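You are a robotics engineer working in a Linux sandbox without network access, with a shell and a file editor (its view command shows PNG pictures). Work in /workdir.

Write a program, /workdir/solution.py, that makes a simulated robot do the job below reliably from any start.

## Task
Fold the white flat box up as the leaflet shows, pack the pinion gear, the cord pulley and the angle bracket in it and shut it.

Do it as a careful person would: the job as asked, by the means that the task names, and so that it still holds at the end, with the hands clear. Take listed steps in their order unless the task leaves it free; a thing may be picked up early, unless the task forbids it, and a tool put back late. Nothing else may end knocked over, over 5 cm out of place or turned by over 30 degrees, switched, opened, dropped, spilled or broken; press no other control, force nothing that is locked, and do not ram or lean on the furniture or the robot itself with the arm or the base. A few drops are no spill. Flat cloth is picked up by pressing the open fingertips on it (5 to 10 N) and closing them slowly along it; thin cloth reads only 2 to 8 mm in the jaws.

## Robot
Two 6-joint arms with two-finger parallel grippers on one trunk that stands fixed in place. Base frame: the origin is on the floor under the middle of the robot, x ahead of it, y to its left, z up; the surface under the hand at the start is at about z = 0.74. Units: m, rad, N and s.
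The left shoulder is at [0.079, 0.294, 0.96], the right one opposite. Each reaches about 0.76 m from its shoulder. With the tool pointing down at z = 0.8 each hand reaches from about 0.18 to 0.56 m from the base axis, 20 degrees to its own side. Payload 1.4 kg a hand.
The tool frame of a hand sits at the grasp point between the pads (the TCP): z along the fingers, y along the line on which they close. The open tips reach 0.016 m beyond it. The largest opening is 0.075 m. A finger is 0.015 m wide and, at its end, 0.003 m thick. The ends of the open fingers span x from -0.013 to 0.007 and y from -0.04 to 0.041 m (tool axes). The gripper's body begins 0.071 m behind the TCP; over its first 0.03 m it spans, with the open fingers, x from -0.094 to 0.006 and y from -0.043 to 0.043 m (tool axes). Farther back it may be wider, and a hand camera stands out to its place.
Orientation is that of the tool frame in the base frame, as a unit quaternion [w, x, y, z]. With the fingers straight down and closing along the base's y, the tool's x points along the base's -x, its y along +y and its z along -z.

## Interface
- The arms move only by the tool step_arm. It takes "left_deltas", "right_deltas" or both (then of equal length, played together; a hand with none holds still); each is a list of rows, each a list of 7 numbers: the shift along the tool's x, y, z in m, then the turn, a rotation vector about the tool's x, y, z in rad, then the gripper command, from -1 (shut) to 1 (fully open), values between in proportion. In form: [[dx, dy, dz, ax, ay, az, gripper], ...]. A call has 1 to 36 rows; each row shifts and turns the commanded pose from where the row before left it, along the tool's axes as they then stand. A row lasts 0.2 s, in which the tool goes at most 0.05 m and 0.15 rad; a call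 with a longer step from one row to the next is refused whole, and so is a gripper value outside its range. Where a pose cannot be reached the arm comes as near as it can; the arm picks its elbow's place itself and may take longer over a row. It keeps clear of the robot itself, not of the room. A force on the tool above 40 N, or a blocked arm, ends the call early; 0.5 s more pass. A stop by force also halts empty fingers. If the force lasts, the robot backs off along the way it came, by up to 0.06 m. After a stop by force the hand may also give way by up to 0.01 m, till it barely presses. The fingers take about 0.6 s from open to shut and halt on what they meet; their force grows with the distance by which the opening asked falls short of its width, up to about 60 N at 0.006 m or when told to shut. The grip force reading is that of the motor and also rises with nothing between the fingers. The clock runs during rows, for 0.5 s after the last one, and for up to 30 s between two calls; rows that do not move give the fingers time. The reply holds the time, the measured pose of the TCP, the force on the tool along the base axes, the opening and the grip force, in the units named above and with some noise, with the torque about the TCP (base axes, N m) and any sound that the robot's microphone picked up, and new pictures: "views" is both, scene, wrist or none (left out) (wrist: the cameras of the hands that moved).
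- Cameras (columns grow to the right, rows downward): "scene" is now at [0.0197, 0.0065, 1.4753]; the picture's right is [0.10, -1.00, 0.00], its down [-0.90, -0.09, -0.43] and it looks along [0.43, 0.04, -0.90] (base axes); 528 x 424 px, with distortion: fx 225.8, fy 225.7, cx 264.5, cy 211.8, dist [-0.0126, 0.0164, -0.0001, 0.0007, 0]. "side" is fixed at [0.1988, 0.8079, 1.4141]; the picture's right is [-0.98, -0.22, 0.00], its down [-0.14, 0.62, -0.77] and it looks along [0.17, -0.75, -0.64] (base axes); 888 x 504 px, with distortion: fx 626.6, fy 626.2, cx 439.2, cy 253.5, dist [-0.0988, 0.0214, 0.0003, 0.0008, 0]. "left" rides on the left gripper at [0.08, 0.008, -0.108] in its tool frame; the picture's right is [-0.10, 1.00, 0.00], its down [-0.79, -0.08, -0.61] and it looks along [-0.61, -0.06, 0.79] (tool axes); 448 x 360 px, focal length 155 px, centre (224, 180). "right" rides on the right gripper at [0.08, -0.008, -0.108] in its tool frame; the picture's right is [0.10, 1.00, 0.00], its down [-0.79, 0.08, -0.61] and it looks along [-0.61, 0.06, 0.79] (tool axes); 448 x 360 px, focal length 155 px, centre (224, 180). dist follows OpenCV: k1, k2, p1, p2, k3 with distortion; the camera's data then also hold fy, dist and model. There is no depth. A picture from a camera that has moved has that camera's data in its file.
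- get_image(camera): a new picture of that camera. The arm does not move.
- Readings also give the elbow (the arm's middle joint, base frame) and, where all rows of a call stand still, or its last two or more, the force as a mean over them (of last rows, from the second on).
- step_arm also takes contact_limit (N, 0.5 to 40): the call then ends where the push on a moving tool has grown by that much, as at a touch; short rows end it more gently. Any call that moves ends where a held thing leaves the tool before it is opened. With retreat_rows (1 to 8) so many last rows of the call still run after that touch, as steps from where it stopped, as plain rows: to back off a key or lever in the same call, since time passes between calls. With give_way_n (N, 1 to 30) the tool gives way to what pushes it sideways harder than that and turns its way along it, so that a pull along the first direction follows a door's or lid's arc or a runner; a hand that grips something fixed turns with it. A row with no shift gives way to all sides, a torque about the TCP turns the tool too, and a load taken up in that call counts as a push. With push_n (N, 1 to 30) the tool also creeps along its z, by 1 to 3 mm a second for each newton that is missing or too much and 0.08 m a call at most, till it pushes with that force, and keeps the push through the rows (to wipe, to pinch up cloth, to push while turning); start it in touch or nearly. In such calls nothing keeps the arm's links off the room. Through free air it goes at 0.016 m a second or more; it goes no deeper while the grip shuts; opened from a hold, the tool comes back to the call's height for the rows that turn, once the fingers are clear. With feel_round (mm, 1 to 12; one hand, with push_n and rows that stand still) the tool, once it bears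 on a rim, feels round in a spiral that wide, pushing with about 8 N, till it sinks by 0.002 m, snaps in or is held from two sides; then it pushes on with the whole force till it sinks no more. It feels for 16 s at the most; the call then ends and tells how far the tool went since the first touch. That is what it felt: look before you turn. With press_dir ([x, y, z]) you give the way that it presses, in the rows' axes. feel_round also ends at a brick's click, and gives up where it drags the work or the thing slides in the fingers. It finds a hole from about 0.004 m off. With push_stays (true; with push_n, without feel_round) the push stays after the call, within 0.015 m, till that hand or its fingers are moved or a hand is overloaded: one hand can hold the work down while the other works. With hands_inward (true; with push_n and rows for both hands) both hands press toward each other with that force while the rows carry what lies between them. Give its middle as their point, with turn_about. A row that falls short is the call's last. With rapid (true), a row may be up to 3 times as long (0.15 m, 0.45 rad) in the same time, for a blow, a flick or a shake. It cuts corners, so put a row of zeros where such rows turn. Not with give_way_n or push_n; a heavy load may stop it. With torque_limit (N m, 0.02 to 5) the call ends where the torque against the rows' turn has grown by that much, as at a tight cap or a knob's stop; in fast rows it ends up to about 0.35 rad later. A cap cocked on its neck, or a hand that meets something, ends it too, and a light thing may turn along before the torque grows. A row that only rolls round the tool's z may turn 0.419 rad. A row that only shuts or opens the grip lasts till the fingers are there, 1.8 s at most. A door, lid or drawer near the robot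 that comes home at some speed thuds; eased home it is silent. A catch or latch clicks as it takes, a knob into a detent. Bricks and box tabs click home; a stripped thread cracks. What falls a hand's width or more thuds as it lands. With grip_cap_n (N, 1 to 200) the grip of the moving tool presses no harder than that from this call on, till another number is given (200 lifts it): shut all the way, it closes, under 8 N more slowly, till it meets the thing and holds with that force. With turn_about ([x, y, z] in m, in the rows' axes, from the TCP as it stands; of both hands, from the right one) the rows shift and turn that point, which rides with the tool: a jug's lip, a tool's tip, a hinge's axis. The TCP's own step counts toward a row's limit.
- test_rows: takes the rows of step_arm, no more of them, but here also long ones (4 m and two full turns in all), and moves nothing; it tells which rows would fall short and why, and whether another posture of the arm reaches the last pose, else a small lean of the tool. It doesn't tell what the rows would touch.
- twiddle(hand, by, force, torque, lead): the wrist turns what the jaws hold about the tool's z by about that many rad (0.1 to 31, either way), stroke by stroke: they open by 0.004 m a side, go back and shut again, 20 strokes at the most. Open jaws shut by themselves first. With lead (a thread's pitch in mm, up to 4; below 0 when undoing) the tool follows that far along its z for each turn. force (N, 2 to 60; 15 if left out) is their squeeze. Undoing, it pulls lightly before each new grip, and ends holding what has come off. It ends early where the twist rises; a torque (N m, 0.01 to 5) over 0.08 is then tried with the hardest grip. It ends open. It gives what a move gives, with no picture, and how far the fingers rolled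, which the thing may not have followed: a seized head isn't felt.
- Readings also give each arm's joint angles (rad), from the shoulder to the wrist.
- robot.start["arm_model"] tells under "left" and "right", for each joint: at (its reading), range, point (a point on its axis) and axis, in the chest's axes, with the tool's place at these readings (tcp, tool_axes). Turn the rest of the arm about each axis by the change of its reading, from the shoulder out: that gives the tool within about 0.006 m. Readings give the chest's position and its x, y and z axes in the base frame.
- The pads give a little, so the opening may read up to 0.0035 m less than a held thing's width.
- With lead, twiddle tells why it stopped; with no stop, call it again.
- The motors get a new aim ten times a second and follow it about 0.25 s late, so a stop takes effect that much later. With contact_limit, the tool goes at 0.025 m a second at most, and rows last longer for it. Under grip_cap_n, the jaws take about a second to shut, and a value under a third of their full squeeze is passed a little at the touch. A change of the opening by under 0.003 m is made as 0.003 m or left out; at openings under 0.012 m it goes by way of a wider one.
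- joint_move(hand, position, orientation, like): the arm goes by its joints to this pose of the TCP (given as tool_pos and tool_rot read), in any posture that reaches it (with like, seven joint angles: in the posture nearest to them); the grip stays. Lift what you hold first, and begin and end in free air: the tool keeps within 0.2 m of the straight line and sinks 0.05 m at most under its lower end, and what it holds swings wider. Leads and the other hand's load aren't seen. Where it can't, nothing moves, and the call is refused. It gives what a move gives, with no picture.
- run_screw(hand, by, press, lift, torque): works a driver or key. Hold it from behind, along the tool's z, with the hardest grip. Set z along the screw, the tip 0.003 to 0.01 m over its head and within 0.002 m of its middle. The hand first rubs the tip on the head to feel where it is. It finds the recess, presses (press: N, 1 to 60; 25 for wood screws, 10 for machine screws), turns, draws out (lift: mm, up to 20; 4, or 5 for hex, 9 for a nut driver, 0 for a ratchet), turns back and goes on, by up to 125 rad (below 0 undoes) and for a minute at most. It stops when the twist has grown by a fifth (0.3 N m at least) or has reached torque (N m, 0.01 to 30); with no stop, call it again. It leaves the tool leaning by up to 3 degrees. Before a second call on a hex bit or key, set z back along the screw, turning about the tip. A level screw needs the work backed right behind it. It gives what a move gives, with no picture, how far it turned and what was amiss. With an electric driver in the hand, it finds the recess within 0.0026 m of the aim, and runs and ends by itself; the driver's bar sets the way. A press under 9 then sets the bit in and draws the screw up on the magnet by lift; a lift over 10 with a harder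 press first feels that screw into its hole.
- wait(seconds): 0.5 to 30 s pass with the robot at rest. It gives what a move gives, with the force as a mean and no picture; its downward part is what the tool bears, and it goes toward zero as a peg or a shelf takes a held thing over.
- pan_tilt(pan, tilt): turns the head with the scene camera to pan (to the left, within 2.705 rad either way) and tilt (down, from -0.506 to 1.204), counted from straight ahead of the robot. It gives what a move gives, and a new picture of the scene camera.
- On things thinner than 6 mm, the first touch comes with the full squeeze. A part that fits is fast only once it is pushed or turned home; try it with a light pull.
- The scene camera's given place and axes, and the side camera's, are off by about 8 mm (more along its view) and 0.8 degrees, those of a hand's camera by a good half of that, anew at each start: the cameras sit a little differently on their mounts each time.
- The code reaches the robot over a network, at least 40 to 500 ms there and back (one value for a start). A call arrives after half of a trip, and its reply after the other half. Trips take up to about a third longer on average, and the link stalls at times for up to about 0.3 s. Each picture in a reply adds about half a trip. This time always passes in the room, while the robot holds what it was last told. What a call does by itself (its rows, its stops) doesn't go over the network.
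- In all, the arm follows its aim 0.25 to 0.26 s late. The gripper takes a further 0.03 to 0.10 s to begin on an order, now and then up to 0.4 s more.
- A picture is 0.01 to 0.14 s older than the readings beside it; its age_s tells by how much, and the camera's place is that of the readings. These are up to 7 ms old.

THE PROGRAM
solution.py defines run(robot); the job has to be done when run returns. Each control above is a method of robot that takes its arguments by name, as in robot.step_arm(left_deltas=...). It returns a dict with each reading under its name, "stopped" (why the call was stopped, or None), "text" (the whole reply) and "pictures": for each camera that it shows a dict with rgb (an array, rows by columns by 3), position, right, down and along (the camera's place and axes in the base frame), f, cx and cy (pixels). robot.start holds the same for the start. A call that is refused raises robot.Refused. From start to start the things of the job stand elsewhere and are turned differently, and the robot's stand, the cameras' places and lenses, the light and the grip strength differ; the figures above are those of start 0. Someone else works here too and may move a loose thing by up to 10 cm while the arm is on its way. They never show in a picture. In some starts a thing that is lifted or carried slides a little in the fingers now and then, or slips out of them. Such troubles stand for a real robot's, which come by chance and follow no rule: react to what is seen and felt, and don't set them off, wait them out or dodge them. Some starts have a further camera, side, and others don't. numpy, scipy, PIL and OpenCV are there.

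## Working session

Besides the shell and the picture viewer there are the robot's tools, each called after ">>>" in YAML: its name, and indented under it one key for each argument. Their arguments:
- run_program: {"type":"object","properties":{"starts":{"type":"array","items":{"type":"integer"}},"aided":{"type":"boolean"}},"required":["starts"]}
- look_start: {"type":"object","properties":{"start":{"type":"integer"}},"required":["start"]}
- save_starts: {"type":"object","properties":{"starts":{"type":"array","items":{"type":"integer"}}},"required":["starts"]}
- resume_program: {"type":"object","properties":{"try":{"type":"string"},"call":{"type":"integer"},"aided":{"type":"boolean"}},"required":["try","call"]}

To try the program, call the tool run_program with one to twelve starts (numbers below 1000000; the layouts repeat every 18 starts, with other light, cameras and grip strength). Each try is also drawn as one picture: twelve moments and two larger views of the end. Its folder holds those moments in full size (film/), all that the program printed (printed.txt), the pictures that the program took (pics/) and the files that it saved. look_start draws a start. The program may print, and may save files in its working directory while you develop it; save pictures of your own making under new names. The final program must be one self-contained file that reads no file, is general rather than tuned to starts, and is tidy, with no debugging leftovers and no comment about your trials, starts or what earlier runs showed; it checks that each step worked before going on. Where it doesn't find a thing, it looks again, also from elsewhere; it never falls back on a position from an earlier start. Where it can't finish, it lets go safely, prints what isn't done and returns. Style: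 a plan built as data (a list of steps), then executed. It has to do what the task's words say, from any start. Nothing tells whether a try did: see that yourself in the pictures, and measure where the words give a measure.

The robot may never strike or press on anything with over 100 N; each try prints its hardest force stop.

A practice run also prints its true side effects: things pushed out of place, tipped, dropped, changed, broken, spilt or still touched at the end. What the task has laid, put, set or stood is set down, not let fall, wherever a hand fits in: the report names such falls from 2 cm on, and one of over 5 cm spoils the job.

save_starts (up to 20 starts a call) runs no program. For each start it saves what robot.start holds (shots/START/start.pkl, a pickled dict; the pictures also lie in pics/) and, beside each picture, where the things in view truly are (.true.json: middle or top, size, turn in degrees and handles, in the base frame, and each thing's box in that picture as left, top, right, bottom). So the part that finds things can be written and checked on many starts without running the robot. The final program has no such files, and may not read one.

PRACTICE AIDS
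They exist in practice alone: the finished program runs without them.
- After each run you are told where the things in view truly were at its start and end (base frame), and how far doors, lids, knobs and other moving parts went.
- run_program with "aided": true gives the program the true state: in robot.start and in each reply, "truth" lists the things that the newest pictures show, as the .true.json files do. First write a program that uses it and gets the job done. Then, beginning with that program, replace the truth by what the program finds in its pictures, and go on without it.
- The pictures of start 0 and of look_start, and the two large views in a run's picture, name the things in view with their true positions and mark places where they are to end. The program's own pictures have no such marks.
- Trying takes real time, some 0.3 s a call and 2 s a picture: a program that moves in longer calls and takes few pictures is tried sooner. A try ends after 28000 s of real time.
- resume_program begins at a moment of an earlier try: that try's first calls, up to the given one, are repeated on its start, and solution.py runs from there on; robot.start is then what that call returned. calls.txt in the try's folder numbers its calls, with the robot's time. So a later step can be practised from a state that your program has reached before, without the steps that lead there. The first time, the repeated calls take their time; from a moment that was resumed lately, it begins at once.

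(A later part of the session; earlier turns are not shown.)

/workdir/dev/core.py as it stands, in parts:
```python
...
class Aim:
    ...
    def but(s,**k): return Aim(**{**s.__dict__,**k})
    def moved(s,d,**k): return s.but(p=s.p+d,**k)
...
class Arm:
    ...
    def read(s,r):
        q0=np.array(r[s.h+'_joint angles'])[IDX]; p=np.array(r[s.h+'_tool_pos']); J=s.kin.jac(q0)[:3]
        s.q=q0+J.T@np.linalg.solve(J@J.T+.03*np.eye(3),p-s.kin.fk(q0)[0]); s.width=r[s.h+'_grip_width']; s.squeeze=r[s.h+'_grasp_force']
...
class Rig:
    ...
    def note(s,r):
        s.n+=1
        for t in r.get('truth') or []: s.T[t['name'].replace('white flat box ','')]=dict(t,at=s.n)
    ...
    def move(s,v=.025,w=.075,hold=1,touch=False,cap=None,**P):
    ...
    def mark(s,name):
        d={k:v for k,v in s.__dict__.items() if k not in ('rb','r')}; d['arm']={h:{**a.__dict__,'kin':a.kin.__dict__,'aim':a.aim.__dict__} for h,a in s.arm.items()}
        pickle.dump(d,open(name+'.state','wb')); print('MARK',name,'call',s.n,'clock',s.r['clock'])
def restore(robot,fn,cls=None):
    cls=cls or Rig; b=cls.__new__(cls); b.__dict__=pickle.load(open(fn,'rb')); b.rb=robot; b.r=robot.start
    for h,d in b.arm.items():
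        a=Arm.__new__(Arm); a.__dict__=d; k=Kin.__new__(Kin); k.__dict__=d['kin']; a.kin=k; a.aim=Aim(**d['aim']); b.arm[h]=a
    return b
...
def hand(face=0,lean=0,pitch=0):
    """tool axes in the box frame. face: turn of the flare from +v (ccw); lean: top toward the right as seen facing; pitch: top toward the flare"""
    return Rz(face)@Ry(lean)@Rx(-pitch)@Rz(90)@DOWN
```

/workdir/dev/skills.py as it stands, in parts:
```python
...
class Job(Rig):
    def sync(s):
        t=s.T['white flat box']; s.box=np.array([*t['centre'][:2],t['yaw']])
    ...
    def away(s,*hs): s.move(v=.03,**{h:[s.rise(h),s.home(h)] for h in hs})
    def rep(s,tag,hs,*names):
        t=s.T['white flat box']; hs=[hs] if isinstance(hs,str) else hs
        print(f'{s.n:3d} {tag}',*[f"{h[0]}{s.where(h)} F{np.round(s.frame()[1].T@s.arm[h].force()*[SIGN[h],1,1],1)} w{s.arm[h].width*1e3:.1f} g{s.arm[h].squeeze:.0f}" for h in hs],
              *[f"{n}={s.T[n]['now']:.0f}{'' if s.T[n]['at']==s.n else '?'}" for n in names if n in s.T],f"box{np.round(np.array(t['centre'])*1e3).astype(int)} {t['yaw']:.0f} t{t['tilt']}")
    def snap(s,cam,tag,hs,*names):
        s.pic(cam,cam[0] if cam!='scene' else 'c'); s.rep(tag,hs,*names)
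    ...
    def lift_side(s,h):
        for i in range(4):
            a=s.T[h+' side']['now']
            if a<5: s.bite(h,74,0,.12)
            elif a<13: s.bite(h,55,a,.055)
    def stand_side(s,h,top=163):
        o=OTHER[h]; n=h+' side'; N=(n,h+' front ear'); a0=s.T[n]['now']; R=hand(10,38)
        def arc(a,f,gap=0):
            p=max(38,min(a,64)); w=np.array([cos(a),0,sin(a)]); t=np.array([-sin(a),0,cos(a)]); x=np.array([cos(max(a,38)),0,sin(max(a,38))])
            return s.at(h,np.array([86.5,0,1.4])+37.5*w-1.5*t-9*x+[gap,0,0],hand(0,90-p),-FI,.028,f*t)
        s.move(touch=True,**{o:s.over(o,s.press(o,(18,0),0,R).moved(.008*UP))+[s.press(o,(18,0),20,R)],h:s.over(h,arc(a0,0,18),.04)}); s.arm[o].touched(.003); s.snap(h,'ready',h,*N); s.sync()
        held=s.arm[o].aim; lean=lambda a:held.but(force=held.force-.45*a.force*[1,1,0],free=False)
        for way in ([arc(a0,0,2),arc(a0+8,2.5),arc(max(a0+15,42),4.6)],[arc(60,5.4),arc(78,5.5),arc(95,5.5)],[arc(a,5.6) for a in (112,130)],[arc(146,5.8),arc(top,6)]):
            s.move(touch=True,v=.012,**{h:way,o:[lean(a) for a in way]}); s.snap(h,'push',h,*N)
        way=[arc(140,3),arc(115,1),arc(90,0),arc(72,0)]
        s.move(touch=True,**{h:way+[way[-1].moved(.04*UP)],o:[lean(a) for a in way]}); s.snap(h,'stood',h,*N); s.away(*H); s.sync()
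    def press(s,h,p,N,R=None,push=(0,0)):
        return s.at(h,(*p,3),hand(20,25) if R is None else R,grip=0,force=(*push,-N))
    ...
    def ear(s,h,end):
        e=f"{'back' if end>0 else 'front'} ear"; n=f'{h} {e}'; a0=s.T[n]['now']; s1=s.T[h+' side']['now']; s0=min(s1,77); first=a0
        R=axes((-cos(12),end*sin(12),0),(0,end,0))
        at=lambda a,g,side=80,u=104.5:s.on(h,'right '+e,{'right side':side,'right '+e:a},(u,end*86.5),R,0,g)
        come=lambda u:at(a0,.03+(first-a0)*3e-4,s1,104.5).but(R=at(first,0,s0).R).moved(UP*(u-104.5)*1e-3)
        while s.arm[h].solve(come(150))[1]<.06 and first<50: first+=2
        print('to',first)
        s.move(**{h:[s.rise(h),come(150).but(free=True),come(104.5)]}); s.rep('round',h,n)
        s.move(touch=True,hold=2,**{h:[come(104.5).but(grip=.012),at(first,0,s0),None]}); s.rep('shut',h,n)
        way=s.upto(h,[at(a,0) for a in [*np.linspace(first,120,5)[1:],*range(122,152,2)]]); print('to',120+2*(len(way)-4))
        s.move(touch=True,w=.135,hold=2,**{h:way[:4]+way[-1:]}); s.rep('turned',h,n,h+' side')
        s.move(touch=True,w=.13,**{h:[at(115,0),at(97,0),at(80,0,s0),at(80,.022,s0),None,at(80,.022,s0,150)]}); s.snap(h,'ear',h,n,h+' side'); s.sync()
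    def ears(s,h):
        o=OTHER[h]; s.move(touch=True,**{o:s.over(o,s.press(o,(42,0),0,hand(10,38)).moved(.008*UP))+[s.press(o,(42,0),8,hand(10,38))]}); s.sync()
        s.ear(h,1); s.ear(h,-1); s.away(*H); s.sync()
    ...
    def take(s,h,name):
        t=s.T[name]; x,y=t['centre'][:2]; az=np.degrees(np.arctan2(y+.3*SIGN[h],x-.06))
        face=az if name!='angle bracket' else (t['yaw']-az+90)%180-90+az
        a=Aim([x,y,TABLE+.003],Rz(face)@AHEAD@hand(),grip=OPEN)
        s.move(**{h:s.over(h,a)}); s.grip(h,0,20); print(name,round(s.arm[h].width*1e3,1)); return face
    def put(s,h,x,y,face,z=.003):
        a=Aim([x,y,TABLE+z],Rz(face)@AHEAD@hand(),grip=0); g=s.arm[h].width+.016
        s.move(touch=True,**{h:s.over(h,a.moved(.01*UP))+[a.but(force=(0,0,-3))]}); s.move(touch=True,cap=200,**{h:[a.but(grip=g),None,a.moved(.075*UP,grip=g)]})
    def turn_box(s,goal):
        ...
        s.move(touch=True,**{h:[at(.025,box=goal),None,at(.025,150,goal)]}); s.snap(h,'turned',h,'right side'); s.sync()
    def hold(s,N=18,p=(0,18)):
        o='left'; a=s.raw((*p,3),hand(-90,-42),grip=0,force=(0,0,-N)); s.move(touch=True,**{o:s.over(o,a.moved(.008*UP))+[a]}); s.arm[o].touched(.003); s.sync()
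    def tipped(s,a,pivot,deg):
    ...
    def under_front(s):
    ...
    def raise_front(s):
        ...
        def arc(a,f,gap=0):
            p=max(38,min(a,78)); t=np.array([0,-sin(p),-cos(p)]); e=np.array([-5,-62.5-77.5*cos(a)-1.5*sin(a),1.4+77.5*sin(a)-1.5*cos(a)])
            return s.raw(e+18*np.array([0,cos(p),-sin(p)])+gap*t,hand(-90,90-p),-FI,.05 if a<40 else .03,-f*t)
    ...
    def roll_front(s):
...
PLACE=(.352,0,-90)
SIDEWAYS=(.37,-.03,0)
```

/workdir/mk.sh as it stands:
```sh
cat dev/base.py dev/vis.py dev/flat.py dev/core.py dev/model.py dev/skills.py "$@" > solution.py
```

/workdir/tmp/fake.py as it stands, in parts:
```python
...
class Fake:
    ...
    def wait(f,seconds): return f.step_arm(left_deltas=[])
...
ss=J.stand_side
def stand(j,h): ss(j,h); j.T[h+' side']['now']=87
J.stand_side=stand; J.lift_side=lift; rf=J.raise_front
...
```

```bash
cd /workdir && python3 - <<'E'
s=open('dev/skills.py').read()
a=s.index("        for way in ([arc(a0,0,2)"); b=s.index("    def press(s")
s=s[:a]+'''        for way in ([arc(a0,0,2),arc(a0+8,2.5),arc(max(a0+15,42),4.6),arc(60,5.4),arc(78,5.5),arc(95,5.5)],):
            s.move(touch=True,v=.012,**{h:way,o:[lean(a) for a in way]}); s.rep('push',h,*N)
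        for hard,secs in trials:
            way=[arc(95,5),arc(112,5.6),arc(130,5.6),arc(141,6),arc(143,6).but(force=arc(143,6).force-hard*UP)]
            s.move(touch=True,v=.012,**{h:way,o:[lean(a) for a in way]}); s.snap(h,f'push {hard}',h,*N)
            if secs: s.note(s.rb.wait(seconds=secs)); s.snap(h,f'held {secs}',h,*N)
            way=[arc(135,4),arc(115,1),arc(90,0),arc(66,0)]
            s.move(touch=True,**{h:way,o:[lean(a) for a in way]}); s.snap(h,'stood',h,*N)
        s.move(**{h:way[-1].moved(.04*UP)}); s.away(*H); s.sync()
'''+s[b:]
s=s.replace("def stand_side(s,h,top=163)","def stand_side(s,h,trials=((4,0),))")
open('dev/skills.py','w').write(s)
E
cat > tmp/e2.py <<'E'
def run(robot):
    s=restore(robot,'/workdir/runs/020_start5/placed.state',Job); s.sync()
    for h,n,x,y in (('left','pinion gear',.33,.37),):
        f=s.take(h,n); s.put(h,x,y,f); s.away(h)
    for h,t in (('right',((4,8),(4,25),(22,0))),('left',((4,0),(4,0),(12,0),(22,0),(22,10)))):
        s.lift_side(h); s.stand_side(h,t)
    s.turn_box(PLACE); s.away('right'); s.mark('sides')
E
sed -i "s/^def stand(j,h): ss(j,h)/def stand(j,h,*a): ss(j,h,*a)/" tmp/fake.py
sh mk.sh tmp/e2.py && python3 tmp/fake.py 5 | tail -30
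```

```text
fake ok 168 s
```

>>> resume_program:
  try: "020_start5"
  call: 25
  aided: true

```text
start 5: the program ran to its end; ended at 207 s after 74 calls; force stops 0; side effects: none; picture: runs/029_start5/film.png
truly, at the start (base frame, m): white flat box middle [0.326, -0.022, 0.741], turned -68.0 degrees; pinion gear middle [0.318, 0.199, 0.751], turned 121.0 degrees; white flat box inside top [0.327, -0.022, 0.743], turned -68.0 degrees; cord pulley middle [0.202, -0.224, 0.75], turned 76.0 degrees; angle bracket middle [0.3, -0.235, 0.751], turned 76.0 degrees; white flat box left side middle [0.286, 0.075, 0.741], turned to 0.0 degrees (shut 90.0, open 0.0); white flat box left back ear middle [0.361, 0.105, 0.741], turned to 0.0 degrees (shut 90.0, open 0.0); white flat box right front ear middle [0.289, -0.15, 0.741], turned to 0.0 degrees (shut 90.0, open 0.0); white flat box back wall middle [0.401, 0.008, 0.741], turned to -0.0 degrees (shut 90.0, open 0.0); white flat box left front ear middle [0.21, 0.044, 0.741], turned to 0.0 degrees (shut 90.0, open 0.0); white flat box left lid wing middle [0.438, 0.126, 0.741], turned to 0.0 degrees (shut 90.0, open 0.0); white flat box right side middle [0.365, -0.12, 0.741], turned to 0.0 degrees (shut 90.0, open 0.0); white flat box lid middle [0.472, 0.037, 0.741], turned to -0.0 degrees (shut 90.0, open 0.0); white flat box front wall middle [0.25, -0.053, 0.741], turned to -0.0 degrees (shut 90.0, open 0.0); white flat box wall top middle [0.23, -0.061, 0.741], turned to -0.0 degrees (shut 90.0, open 0.0); white flat box right back ear middle [0.44, -0.089, 0.741], turned to 0.0 degrees (shut 90.0, open 0.0)
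truly, at the end (base frame, m): white flat box middle [0.349, 0.0, 0.742], turned -89.0 degrees; pinion gear middle [0.334, 0.369, 0.751], turned 117.0 degrees; white flat box inside top [0.35, 0.0, 0.743], turned -89.0 degrees; cord pulley middle [0.202, -0.224, 0.75], turned 76.0 degrees; angle bracket middle [0.3, -0.235, 0.751], turned 76.0 degrees; white flat box left front ear middle [0.272, 0.1, 0.762], turned to -45.2 degrees (shut 90.0, open 0.0); white flat box right front ear middle [0.268, -0.095, 0.758], turned to -1.0 degrees (shut 90.0, open 0.0); white flat box right side middle [0.35, -0.094, 0.759], turned to 66.4 degrees (shut 90.0, open 0.0); white flat box left side middle [0.348, 0.085, 0.76], turned to 96.4 degrees (shut 90.0, open 0.0); white flat box left back ear middle [0.422, 0.101, 0.761], turned to -45.3 degrees (shut 90.0, open 0.0); white flat box right back ear middle [0.43, -0.093, 0.758], turned to -1.0 degrees (shut 90.0, open 0.0); white flat box right lid wing middle [0.509, -0.093, 0.742], turned to 0.0 degrees (shut 90.0, open 0.0); white flat box left lid wing middle [0.507, 0.098, 0.742], turned to 0.0 degrees (shut 90.0, open 0.0); white flat box front wall middle [0.267, 0.0, 0.742], turned to 0.1 degrees (shut 90.0, open 0.0); white flat box wall top middle [0.245, -0.001, 0.742], turned to -0.0 degrees (shut 90.0, open 0.0); white flat box inner wall middle [0.224, -0.001, 0.742], turned to -0.0 degrees (shut 90.0, open 0.0)
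truly, parts that move: white flat box left side turns from 90 (shut) to 0 (open) degrees: 0 at the start, 0 to 161.1 on the way, 96.4 at the end; white flat box left back ear turns from 90 (shut) to 0 (open) degrees: 0 at the start, -78.9 to 0 on the way, -45.3 at the end; white flat box right front ear turns from 90 (shut) to 0 (open) degrees: 0 at the start, -11.9 to 0 on the way, -1 at the end; white flat box back wall turns from 90 (shut) to 0 (open) degrees: -0 at the start, -0 to 0.1 on the way, 0 at the end; white flat box left front ear turns from 90 (shut) to 0 (open) degrees: 0 at the start, -78.9 to 0 on the way, -45.2 at the end; white flat box left lid wing turns from 90 (shut) to 0 (open) degrees: 0 at the start, 0 to 0 on the way, 0 at the end; white flat box right side turns from 90 (shut) to 0 (open) degrees: 0 at the start, 0 to 139.8 on the way, 66.4 at the end; white flat box lid turns from 90 (shut) to 0 (open) degrees: -0 at the start, -0.1 to -0 on the way, -0.1 at the end
=83 right front ear=-1 box[344  10 741] -85 t0
 51 push 4 r[61.3  0.5  6.8] F[-1.4 -0.1 -4.2] w27.7 g0 right side=79 right front ear=-1 box[344  10 741] -85 t0
 53 held 25 r[61.3  0.5  6.8] F[-1.4 -0.1 -4.2] w27.7 g0 right side=79 right front ear=-1 box[344   9 741] -85 t0
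 55 stood r[95.8  1.5 28.9] F[1.  0.5 1.4] w27.7 g0 right side=62 right front ear=-1 box[344   9 741] -85 t0
 57 push 22 r[63.9 -2.4  2.6] F[ -1.1  -0.7 -23.1] w27.0 g0 right side=66 right front ear=-1 box[344   9 741] -85 t0
 59 stood r[96.4  0.3 28.3] F[1.  0.5 1.7] w27.7 g0 right side=61 right front ear=-1 box[344   9 741] -85 t0
   dz 1.7
 62 press l[ 78.9 -29.    3. ] F[ -1.1  -0.6 -23.4] w60.8 g0 box[343  14 741] -85 t0
 64 lifted l[ 78.3 -29.7   1.9] F[ -0.8  -0.2 -19.3] w31.0 g0 left side=17 box[344  13 742] -85 t0
 66 rest l[ 72.6 -29.   36.2] F[0.1 0.2 1.3] w57.6 g0 left side=17 box[344  11 742] -84 t0
   dz -0.6
 68 ready l[134.4  -1.9   3.5] F[0.5 0.5 0.4] w27.4 g0 left side=17 left front ear=0 box[344  11 741] -84 t0
 69 push l[84.6 -3.1 29.5] F[-5.4  0.   0.4] w28.1 g2 left side=99 left front ear=0 box[344  11 741] -84 t0
 71 push 4 l[66.  -3.1 20.3] F[ -4.5   0.2 -10. ] w27.4 g0 left side=140 left front ear=-11 box[344  11 741] -84 t0
 73 stood l[97.8  1.6 29.3] F[-0.6  0.2 -2.5] w27.4 g0 left side=76 left front ear=-1 box[344  11 741] -84 t0
 75 push 4 l[63.1  0.6 22.3] F[ -5.   -0.3 -11.1] w27.4 g0 left side=141 left front ear=-13 box[344  11 741] -84 t0
 77 stood l[98.1  2.4 28.7] F[-0.3  0.  -1.5] w27.4 g0 left side=78 left front ear=-1 box[344  11 741] -84 t0
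 79 push 12 l[61.   2.2 20.7] F[ -4.3  -0.4 -18.5] w27.0 g0 left side=146 left front ear=-24 box[344  11 741] -84 t0
 81 stood l[97.6  1.7 28.1] F[0.7 0.2 0.2] w27.4 g0 left side=83 left front ear=-10 box[344  11 741] -84 t0
 83 push 22 l[55.2  2.9 14.4] F[ -1.   -0.2 -24.7] w26.6 g0 left side=160 left front ear=-76 box[344  11 741] -84 t0
 85 stood l[97.3  1.7 27.7] F[ 0.2  0.2 -1.3] w27.4 g0 left side=89 left front ear=-38 box[344  11 741] -84 t0
 87 push 22 l[55.1  3.2 14.3] F[ -0.9  -0.3 -23.1] w26.6 g0 left side=161 left front ear=-79 box[344  11 741] -84 t0
 89 held 10 l[55.1  3.2 14.3] F[ -0.9  -0.3 -23.1] w26.6 g0 left side=161 left front ear=-79 box[344  11 741] -84 t0
 91 stood l[97.6  2.9 27.3] F[-0.  -0.  -1.1] w27.4 g0 left side=96 left front ear=-45 box[344  11 741] -84 t0
 98 turned r[119.7  11.2  59.6] F[ 2.1 -2.2  5.3] w24.8 g0 right side=66 box[349   0 742] -89 t0
MARK sides call 99 clock 207.2
```

```bash
cd /workdir && head -22 runs/029_start5/printed.txt | cut -c1-170;  python3 dev/sheet.py 029_start5 r,l 6 300 150 36 92
```

```text
pinion gear 40.0
   dz -0.6
 31 press r[ 76.1 -32.2   3. ] F[ -0.5   0.1 -22.1] w60.8 g0 box[342  -5 742] -82 t0
 33 lifted r[ 73.1 -33.6  -3. ] F[ -1.    0.9 -16.4] w15.5 g0 right side=13 box[343  -5 742] -82 t0
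 35 rest r[ 73.6 -28.7  36.1] F[-0.1  0.   0.1] w57.6 g0 right side=13 box[343  -2 741] -83 t0
   dz -0.6
 36 press r[ 57.  -32.9   3. ] F[  0.1   0.1 -21.6] w74.5 g0 box[343  -2 741] -83 t0
 38 lifted r[ 60.7 -34.2  -1.9] F[ -1.3   0.5 -16.8] w37.8 g4 right side=52 box[344   5 741] -84 t0
 40 rest r[ 55.6 -27.9  35.7] F[-0.3 -0.1  0.8] w74.9 g0 right side=28 box[344  10 742] -85 t0
   dz -1.9
 42 ready r[132.3  -2.9   9.4] F[0.1 0.6 0.8] w27.7 g0 right side=28 right front ear=0 box[344  10 741] -85 t0
 43 push r[79.5 -0.3 31.7] F[-5.6  0.1 -4. ] w28.1 g2 right side=102 right front ear=0 box[344  10 741] -85 t0
 45 push 4 r[62.3 -1.  22.3] F[ -4.7   0.7 -12.2] w27.7 g0 right side=139 right front ear=-8 box[344  10 741] -85 t0
 47 held 8 r[62.3 -1.  22.3] F[ -4.7   0.7 -12.2] w27.7 g0 right side=140 right front ear=-12 box[344  10 741] -85 t0
 49 stood r[98.7  1.5 28.4] F[0.4 0.3 1.3] w27.7 g0 right side=83 right front ear=-1 box[344  10 741] -85 t0
 51 push 4 r[61.3  0.5  6.8] F[-1.4 -0.1 -4.2] w27.7 g0 right side=79 right front ear=-1 box[344  10 741] -85 t0
 53 held 25 r[61.3  0.5  6.8] F[-1.4 -0.1 -4.2] w27.7 g0 right side=79 right front ear=-1 box[344   9 741] -85 t0
 55 stood r[95.8  1.5 28.9] F[1.  0.5 1.4] w27.7 g0 right side=62 right front ear=-1 box[344   9 741] -85 t0
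 57 push 22 r[63.9 -2.4  2.6] F[ -1.1  -0.7 -23.1] w27.0 g0 right side=66 right front ear=-1 box[344   9 741] -85 t0
 59 stood r[96.4  0.3 28.3] F[1.  0.5 1.7] w27.7 g0 right side=61 right front ear=-1 box[344   9 741] -85 t0
   dz 1.7
 62 press l[ 78.9 -29.    3. ] F[ -1.1  -0.6 -23.4] w60.8 g0 box[343  14 741] -85 t0
```

View /workdir/tmp/a.png

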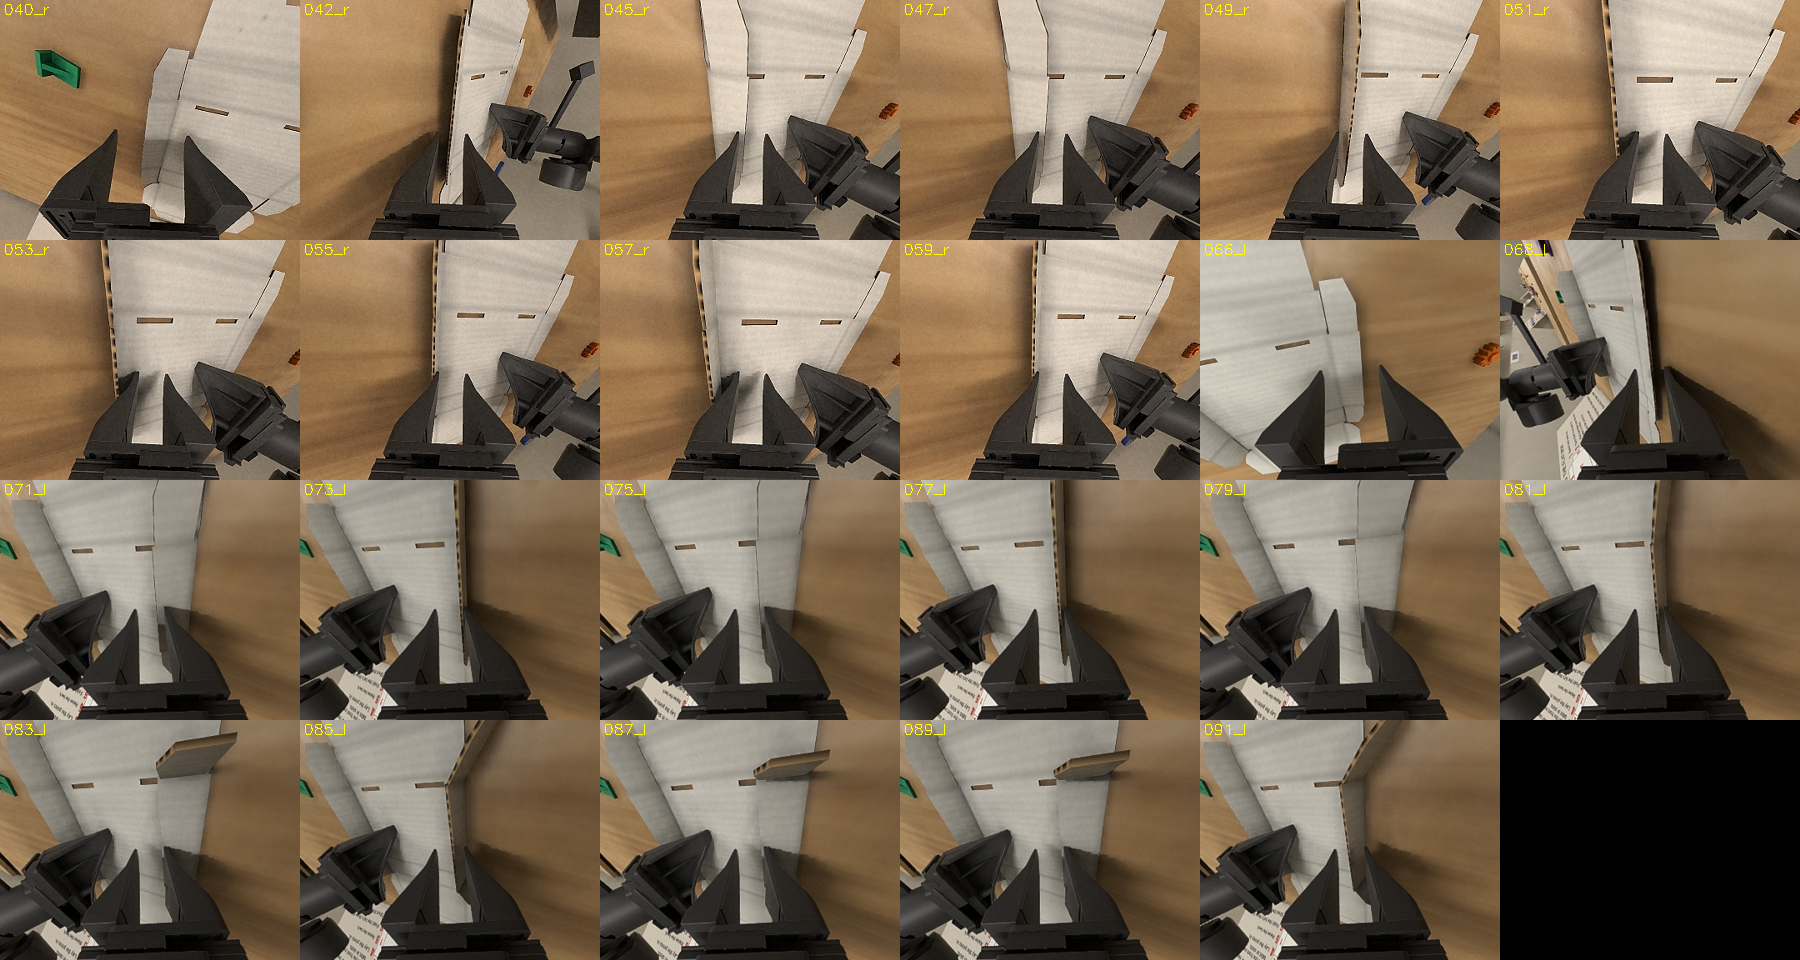

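```bash
cd /workdir && cat > tmp/e2.py <<'E'
def run(robot):
    s=restore(robot,'/workdir/runs/020_start5/placed.state',Job); s.sync()
    for h,n,x,y in (('left','pinion gear',.33,.37),):
        f=s.take(h,n); s.put(h,x,y,f); s.away(h)
    for h in ('right','left'):
        s.lift_side(h); s.stand_side(h,((8,12),))
        if s.T[h+' side']['now']<LEAST: return
    s.turn_box(PLACE); s.away('right'); s.mark('sides')
    for h in ('right','left'): s.ears(h)
    s.snap('scene','ears',(),'left side','right side'); s.mark('ears'); s.sync()
    s.turn_box(SIDEWAYS); s.away('right'); s.mark('side')
    s.under_front(); s.hold(); s.mark('under'); s.raise_front(); s.mark('raised')
    s.roll_front(); s.away('right'); s.away('left'); s.snap('scene','front',(),'left side','right side'); s.mark('front')
LEAST=79
E
python3 - <<'E'
s=open('/workdir/dev/skills.py').read()
s=s.replace("way=[arc(135,4),arc(115,1),arc(90,0),arc(66,0)]","way=[arc(135,4),arc(115,1),arc(90,0),arc(76,0)]")
s=s.replace("def hold(s,N=18,p=(0,18))","def hold(s,N=18,p=(-8,14))").replace("s.press(o,(42,0),0,hand(10,38))","s.press(o,(36,-5),0,hand(10,38))").replace("s.press(o,(42,0),8,hand(10,38))","s.press(o,(36,-5),8,hand(10,38))")
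s=s.replace("s1=s.T[h+' side']['now']; s0=min(s1,77)","s1=s.T[h+' side']['now']; s0=min(s1,79)")
open('/workdir/dev/skills.py','w').write(s)
E
sh mk.sh tmp/e2.py && python3 tmp/fake.py 5 | tail -30
```

```text
to 0.1
to 144
tight at call 102 hands/platform/table [ 46. 100.  22.] ear 394
tight at call 103 hands/platform/table [ 46. 100.  22.] ear 395
to 26.0
tight at call 105 hands/platform/table [83. 19. 22.] ear 391
tight at call 106 hands/platform/table [124.  19.  22.] ear 392
to 150
tight at call 107 hands/platform/table [67. 23. 22.] ear 394
to 0.0
to 144
tight at call 114 hands/platform/table [ 46. 100.  22.] ear 394
tight at call 115 hands/platform/table [ 46. 100.  22.] ear 395
to 24.0
tight at call 117 hands/platform/table [83. 19. 22.] ear 391
tight at call 118 hands/platform/table [124.  19.  22.] ear 392
to 150
tight at call 119 hands/platform/table [67. 22. 22.] ear 394
tight at call 152 hands/platform/table [ 49. 104.  21.] roll_front 456
tight at call 154 hands/platform/table [ 50. 104.  21.] roll_front 456
tight at call 156 hands/platform/table [ 49. 104.  21.] roll_front 456
tight at call 158 hands/platform/table [ 49. 102.  17.] roll_front 458
fake ok 272 s
```

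```bash
cd /workdir && python3 - <<'E'
s=open('/workdir/dev/skills.py').read()
s=s.replace("def hold(s,N=18,p=(-8,14))","def hold(s,N=18,p=(-8,30))").replace("hand(-90,-42),grip=0","hand(-90,-33),grip=0").replace("s.press(o,(36,-5),0,hand(10,38))","s.press(o,(55,140),0,hand(10,35))").replace("s.press(o,(36,-5),8,hand(10,38))","s.press(o,(55,140),10,hand(10,35))")
open('/workdir/dev/skills.py','w').write(s)
E
sh mk.sh tmp/e2.py && python3 tmp/fake.py 5 | tail -30
```

```text
to 0.1
to 144
to 26.0
tight at call 105 hands/platform/table [116.  19.  23.] ear 391
tight at call 106 hands/platform/table [211.  19.  23.] ear 392
to 150
tight at call 107 hands/platform/table [151.  23.  23.] ear 394
to 0.0
to 144
to 24.0
tight at call 117 hands/platform/table [115.  19.  23.] ear 391
tight at call 118 hands/platform/table [211.  19.  23.] ear 392
to 150
tight at call 119 hands/platform/table [151.  22.  23.] ear 394
tight at call 152 hands/platform/table [ 50. 104.  26.] roll_front 456
tight at call 154 hands/platform/table [ 50. 104.  26.] roll_front 456
tight at call 156 hands/platform/table [ 49. 104.  26.] roll_front 456
tight at call 158 hands/platform/table [ 50. 103.  22.] roll_front 458
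fake ok 272 s
```

>>> resume_program:
  try: "020_start5"
  call: 25
  aided: true

```text
start 5: the program ran to its end; ended at 293 s after 118 calls; force stops 0; side effects: none; picture: runs/030_start5/film.png
truly, at the start (base frame, m): white flat box middle [0.326, -0.022, 0.741], turned -68.0 degrees; pinion gear middle [0.318, 0.199, 0.751], turned 121.0 degrees; white flat box inside top [0.327, -0.022, 0.743], turned -68.0 degrees; cord pulley middle [0.202, -0.224, 0.75], turned 76.0 degrees; angle bracket middle [0.3, -0.235, 0.751], turned 76.0 degrees; white flat box left side middle [0.286, 0.075, 0.741], turned to 0.0 degrees (shut 90.0, open 0.0); white flat box left back ear middle [0.361, 0.105, 0.741], turned to 0.0 degrees (shut 90.0, open 0.0); white flat box right front ear middle [0.289, -0.15, 0.741], turned to 0.0 degrees (shut 90.0, open 0.0); white flat box back wall middle [0.401, 0.008, 0.741], turned to -0.0 degrees (shut 90.0, open 0.0); white flat box left front ear middle [0.21, 0.044, 0.741], turned to 0.0 degrees (shut 90.0, open 0.0); white flat box left lid wing middle [0.438, 0.126, 0.741], turned to 0.0 degrees (shut 90.0, open 0.0); white flat box right side middle [0.365, -0.12, 0.741], turned to 0.0 degrees (shut 90.0, open 0.0); white flat box lid middle [0.472, 0.037, 0.741], turned to -0.0 degrees (shut 90.0, open 0.0); white flat box front wall middle [0.25, -0.053, 0.741], turned to -0.0 degrees (shut 90.0, open 0.0); white flat box wall top middle [0.23, -0.061, 0.741], turned to -0.0 degrees (shut 90.0, open 0.0); white flat box right back ear middle [0.44, -0.089, 0.741], turned to 0.0 degrees (shut 90.0, open 0.0)
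truly, at the end (base frame, m): white flat box middle [0.374, -0.025, 0.742], turned 0.0 degrees; pinion gear middle [0.333, 0.369, 0.751], turned 121.0 degrees; white flat box inside top [0.374, -0.023, 0.743], turned 0.0 degrees; cord pulley middle [0.202, -0.224, 0.75], turned 76.0 degrees; angle bracket middle [0.3, -0.235, 0.751], turned 76.0 degrees; white flat box lid flap middle [0.373, 0.204, 0.742], turned to 0.1 degrees (shut 90.0, open 0.0); white flat box inner wall middle [0.374, -0.126, 0.79], turned to 1.3 degrees (shut 90.0, open 0.0); white flat box wall top middle [0.374, -0.113, 0.773], turned to 1.9 degrees (shut 90.0, open 0.0); white flat box left lid wing middle [0.278, 0.134, 0.742], turned to 0.1 degrees (shut 90.0, open 0.0); white flat box lid middle [0.373, 0.132, 0.742], turned to -0.0 degrees (shut 90.0, open 0.0); white flat box left front ear middle [0.305, -0.089, 0.764], turned to 77.4 degrees (shut 90.0, open 0.0); white flat box front wall middle [0.374, -0.099, 0.756], turned to 50.9 degrees (shut 90.0, open 0.0); white flat box right lid wing middle [0.469, 0.135, 0.742], turned to 0.1 degrees (shut 90.0, open 0.0); white flat box right front ear middle [0.443, -0.089, 0.764], turned to 77.7 degrees (shut 90.0, open 0.0); white flat box left back ear middle [0.303, 0.039, 0.764], turned to 75.5 degrees (shut 90.0, open 0.0); white flat box back wall middle [0.374, 0.056, 0.742], turned to 0.0 degrees (shut 90.0, open 0.0)
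truly, parts that move: white flat box left side turns from 90 (shut) to 0 (open) degrees: 0 at the start, 0 to 146.3 on the way, 76.9 at the end; white flat box left back ear turns from 90 (shut) to 0 (open) degrees: 0 at the start, -28 to 146 on the way, 75.5 at the end; white flat box right front ear turns from 90 (shut) to 0 (open) degrees: 0 at the start, -23 to 149.5 on the way, 77.7 at the end; white flat box back wall turns from 90 (shut) to 0 (open) degrees: -0 at the start, -4.9 to 1.9 on the way, 0 at the end; white flat box left front ear turns from 90 (shut) to 0 (open) degrees: 0 at the start, -28 to 149.2 on the way, 77.4 at the end; white flat box left lid wing turns from 90 (shut) to 0 (open) degrees: 0 at the start, 0 to 0.1 on the way, 0.1 at the end; white flat box right side turns from 90 (shut) to 0 (open) degrees: 0 at the start, 0 to 144 on the way, 77 at the end; white flat box lid turns from 90 (shut) to 0 (open) degrees: -0 at the start, -0 to 3.8 on the way, -0 at the end
w50.8 g0 fw=1 box[372 -28 759] 0 t5
109 under l[-90  30  37] F[ 1 -2 -3] w2.2 g54 r[  -5 -120    3] F[ 0  1 -1] w50.8 g0 fw=1 box[371 -27 759] -1 t5
111 rests l[-98  30  82] F[0 1 2] w24.8 g0 r[  -6 -120    4] F[ 0  1 -1] w50.8 g1 fw=1 box[373 -26 748] 0 t4
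   dz -1.5
MARK under call 112 clock 258.2
112 held l[-9 29  3] F[  0  -1 -20] w0.0 g41 r[  -5 -126    3] F[ 0  1 -1] w50.8 g0 fw=9 wt=4 iw=3 box[372 -24 741] 0 t0
113 lift l[-9 29  3] F[  0  -1 -20] w0.0 g41 r[ -5 -93  52] F[0 2 1] w29.9 g2 fw=57 wt=7 iw=5 box[372 -24 741] 0 t0
115 up l[-11  28   3] F[  1  -2 -17] w0.0 g41 r[ -5 -55  61] F[0 3 0] w30.2 g2 fw=93 wt=7 iw=5 box[372 -24 741] 0 t0
117 rest l[-9 29  3] F[  0   0 -18] w0.0 g41 r[  -5 -144   55] F[ 0 -2  3] w49.7 g0 fw=47 wt=1 iw=1 box[372 -24 741] 0 t0
MARK raised call 117 clock 266.7
120 up l[-10  28   3] F[  1  -2 -17] w0.0 g41 r[ -5 -56  72] F[0 1 0] w4.3 g0 fw=91 wt=7 iw=5 lfe=91 ls=77 box[372 -24 741] 0 t0
122 roll10 l[-11  28   3] F[  1  -3 -17] w0.0 g42 r[ -4 -44  76] F[ 0  3 -2] w8.6 g0 fw=94 wt=12 iw=10 lfe=107 ls=77 box[372 -24 741] 0 t0
124 roll35 l[-11  28   3] F[  1  -2 -17] w0.0 g41 r[ -4 -37  63] F[ 0  3 -4] w19.8 g1 fw=92 wt=6 iw=4 lfe=99 ls=77 box[372 -24 741] 0 t0
126 roll65 l[-10  28   3] F[  0  -1 -18] w0.0 g41 r[ -7 -37  44] F[ 0  2 -3] w33.8 g0 fw=76 wt=2 iw=2 lfe=85 ls=77 box[372 -24 741] 0 t0
128 roll92 l[-9 29  3] F[  0   0 -19] w0.0 g41 r[-12 -47  19] F[ 0  0 -1] w40.0 g1 fw=70 wt=2 iw=2 lfe=83 ls=77 box[372 -24 741] 0 t0
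130 roll114 l[-9 29  3] F[  0   0 -19] w0.0 g41 r[-12 -62  12] F[-1  2 -7] w37.4 g2 fw=62 wt=2 iw=2 lfe=81 ls=77 box[372 -24 741] 0 t0
132 roll137 l[-9 29  3] F[  0   0 -19] w0.0 g41 r[-11 -68  13] F[ -1   0 -12] w30.6 g5 fw=55 wt=11 iw=10 lfe=78 ls=77 box[372 -24 741] 0 t0
   !! 133 ['stopped in row 2 (right hand): the held thing left the tool; the commanded pose is now the measured one']
134 pinch l[-10  23   9] F[  0   0 -20] w0.0 g42 r[-12 -72   4] F[0 0 0] w22.3 g1 fw=72 wt=5 iw=4 lfe=84 ls=77 box[372 -24 742] 0 t0
136 pinch l[-8 25  7] F[  0   0 -19] w0.0 g41 r[ -9 -65   4] F[0 1 0] w8.3 g0 fw=82 wt=4 iw=2 lfe=87 ls=77 box[374 -25 742] 0 t0
138 shut l[-8 25  7] F[  0   0 -19] w0.0 g41 r[ -8 -63   3] F[  0   0 -14] w2.2 g54 fw=91 wt=-0 iw=-1 lfe=91 ls=77 box[374 -26 741] 0 t0
140 free l[-9 25  7] F[  0   0 -20] w0.0 g41 r[ -7 -62  66] F[0 0 4] w24.8 g0 fw=79 wt=4 iw=2 lfe=86 ls=77 box[374 -25 742] 0 t1
143 front left side=77? right side=77? box[374 -25 742] 0 t0
MARK front call 143 clock 293.0
```

```bash
cd /workdir && head -62 runs/030_start5/printed.txt | cut -c1-170 | grep -v "dz\|^to\|shut\|round";  python3 dev/sheet.py 030_start5 r,l 5 360 150 106 135
```

```text
pinion gear 40.0
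 31 press r[ 76.9 -33.2   3. ] F[ -0.6   0.1 -22.5] w60.5 g0 box[342  -5 742] -82 t0
 33 lifted r[ 72.5 -31.6  -3.3] F[ -0.9   0.7 -16.5] w12.6 g0 right side=11 box[343  -6 742] -82 t0
 35 rest r[ 73.9 -27.6  37. ] F[-0.3 -0.  -0.7] w57.6 g0 right side=11 box[343  -2 742] -83 t0
 36 press r[ 56.8 -32.9   3. ] F[  0.    0.1 -22.1] w74.5 g0 box[343  -2 741] -83 t0
 38 lifted r[ 60.3 -34.4  -1. ] F[ -1.3   0.5 -16.8] w41.0 g3 right side=58 box[343   1 741] -83 t0
 40 rest r[ 54.2 -28.2  36.1] F[-0.2  0.1 -0. ] w74.9 g0 right side=29 box[344   6 742] -84 t0
 42 ready r[131.2  -1.5  11.7] F[0.1 0.5 0.5] w28.4 g0 right side=29 right front ear=0 box[343   6 741] -84 t0
 43 push r[79.1 -0.2 31.8] F[-5.2  0.4 -2.9] w28.8 g2 right side=103 right front ear=0 box[344   6 741] -84 t0
 45 push 8 r[62.2 -0.3 21.7] F[ -4.2   0.4 -15.3] w28.1 g0 right side=140 right front ear=-11 box[344   6 741] -84 t0
 47 held 12 r[62.2 -0.3 21.7] F[ -4.2   0.4 -15.3] w28.1 g0 right side=144 right front ear=-23 box[344   6 741] -84 t0
 49 stood r[95.6 -4.  29.9] F[0.5 0.1 1.2] w28.4 g0 right side=86 right front ear=-10 box[344   6 741] -84 t0
 52 press l[ 78.  -29.1   3. ] F[ -1.1  -0.8 -24.4] w60.8 g0 box[342  10 741] -85 t0
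 54 lifted l[ 80.  -29.8   3.8] F[ -1.8   0.6 -17.1] w37.8 g5 left side=41 box[343  10 741] -84 t0
 56 rest l[ 72.6 -29.9  34.7] F[ 0.  -0.3 -1.3] w58.0 g0 left side=17 box[343   8 742] -84 t0
 58 ready l[134.6  -1.1   3.8] F[0.6 0.6 1.4] w27.4 g0 left side=17 left front ear=0 box[343   8 741] -84 t0
 59 push l[82.8 -3.3 29.3] F[-4.4  0.3  0. ] w28.1 g2 left side=101 left front ear=0 box[343   8 741] -84 t0
 61 push 8 l[65.  -2.5 19.4] F[ -4.2   0.1 -14.4] w27.4 g0 left side=142 left front ear=-16 box[343   8 741] -84 t0
 63 held 12 l[65.  -2.5 19.4] F[ -4.2   0.1 -14.4] w27.4 g0 left side=146 left front ear=-28 box[343   8 741] -84 t0
 65 stood l[94.1  1.1 27.9] F[-0.3 -0.  -0.6] w27.4 g0 left side=87 left front ear=-13 box[343   8 741] -84 t0
 72 turned r[97.  16.2 65.4] F[ 0.5 -1.8  3.9] w24.8 g0 right side=84 box[351   1 742] -90 t0
MARK sides call 73 clock 153.0
 77 turned r[72.7 39.9 21.9] F[ 0.6 -0.1  0.9] w2.2 g54 right back ear=144 right side=80 box[351   1 742] -90 t0
 79 ear r[73.1 64.3 66.7] F[ 0.7 -0.6  3.8] w22.0 g0 right back ear=74 right side=80 box[351   1 742] -90 t0
 82 turned r[ 77.4 -36.4  21.1] F[-0.2  0.2 -1.9] w2.2 g54 right front ear=150 right side=79 box[350  -1 743] -90 t1
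 84 ear r[ 72.4 -64.3  69.6] F[ 0.5 -0.3  3.3] w22.0 g0 right front ear=78 right side=77 box[350  -1 742] -90 t0
 89 turned l[77.9 39.6 19.9] F[ 0.1 -0.6  1.8] w2.2 g54 left back ear=146 left side=81 box[349  -1 742] -90 t0
 91 ear l[72.3 64.7 68.2] F[ 0.7 -0.4  3.6] w22.0 g0 left back ear=76 left side=80 box[349  -1 742] -90 t0
 94 turned l[ 79.3 -35.2  21.3] F[-0.4 -0.1 -0.2] w2.2 g54 left front ear=149 left side=81 box[349   0 742] -90 t1
 96 ear l[ 72.1 -63.4  68.7] F[ 1.  -0.6  5. ] w22.0 g0 left front ear=77 left side=80 box[349   0 742] -90 t0
 98 ears left side=80 right side=77 box[348   0 742] -90 t0
MARK ears call 98 clock 227.2
103 turned r[ 12.7 123.   64.4] F[ 0.6 -0.3  1.9] w24.8 g0 right side=78 box[373 -30 742] 0 t0
MARK side call 104 clock 241.9
108 tilted l[-89  30  37] F[ 1 -2 -4] w2.2 g54 r[  -8 -156    3] F[0 0 1] w50.8 g0 fw=1 box[372 -28 759] 0 t5
109 under l[-90  30  37] F[ 1 -2 -3] w2.2 g54 r[  -5 -120    3] F[ 0  1 -1] w50.8 g0 fw=1 box[371 -27 759] -1 t5
111 rests l[-98  30  82] F[0 1 2] w24.8 g0 r[  -6 -120    4] F[ 0  1 -1] w50.8 g1 fw=1 box[373 -26 748] 0 t4
MARK under call 112 clock 258.2
112 held l[-9 29  3] F[  0  -1 -20] w0.0 g41 r[  -5 -126    3] F[ 0  1 -1] w50.8 g0 fw=9 wt=4 iw=3 box[372 -24 741] 0 t0
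113 lift l[-9 29  3] F[  0  -1 -20] w0.0 g41 r[ -5 -93  52] F[0 2 1] w29.9 g2 fw=57 wt=7 iw=5 box[372 -24 741] 0 t0
```

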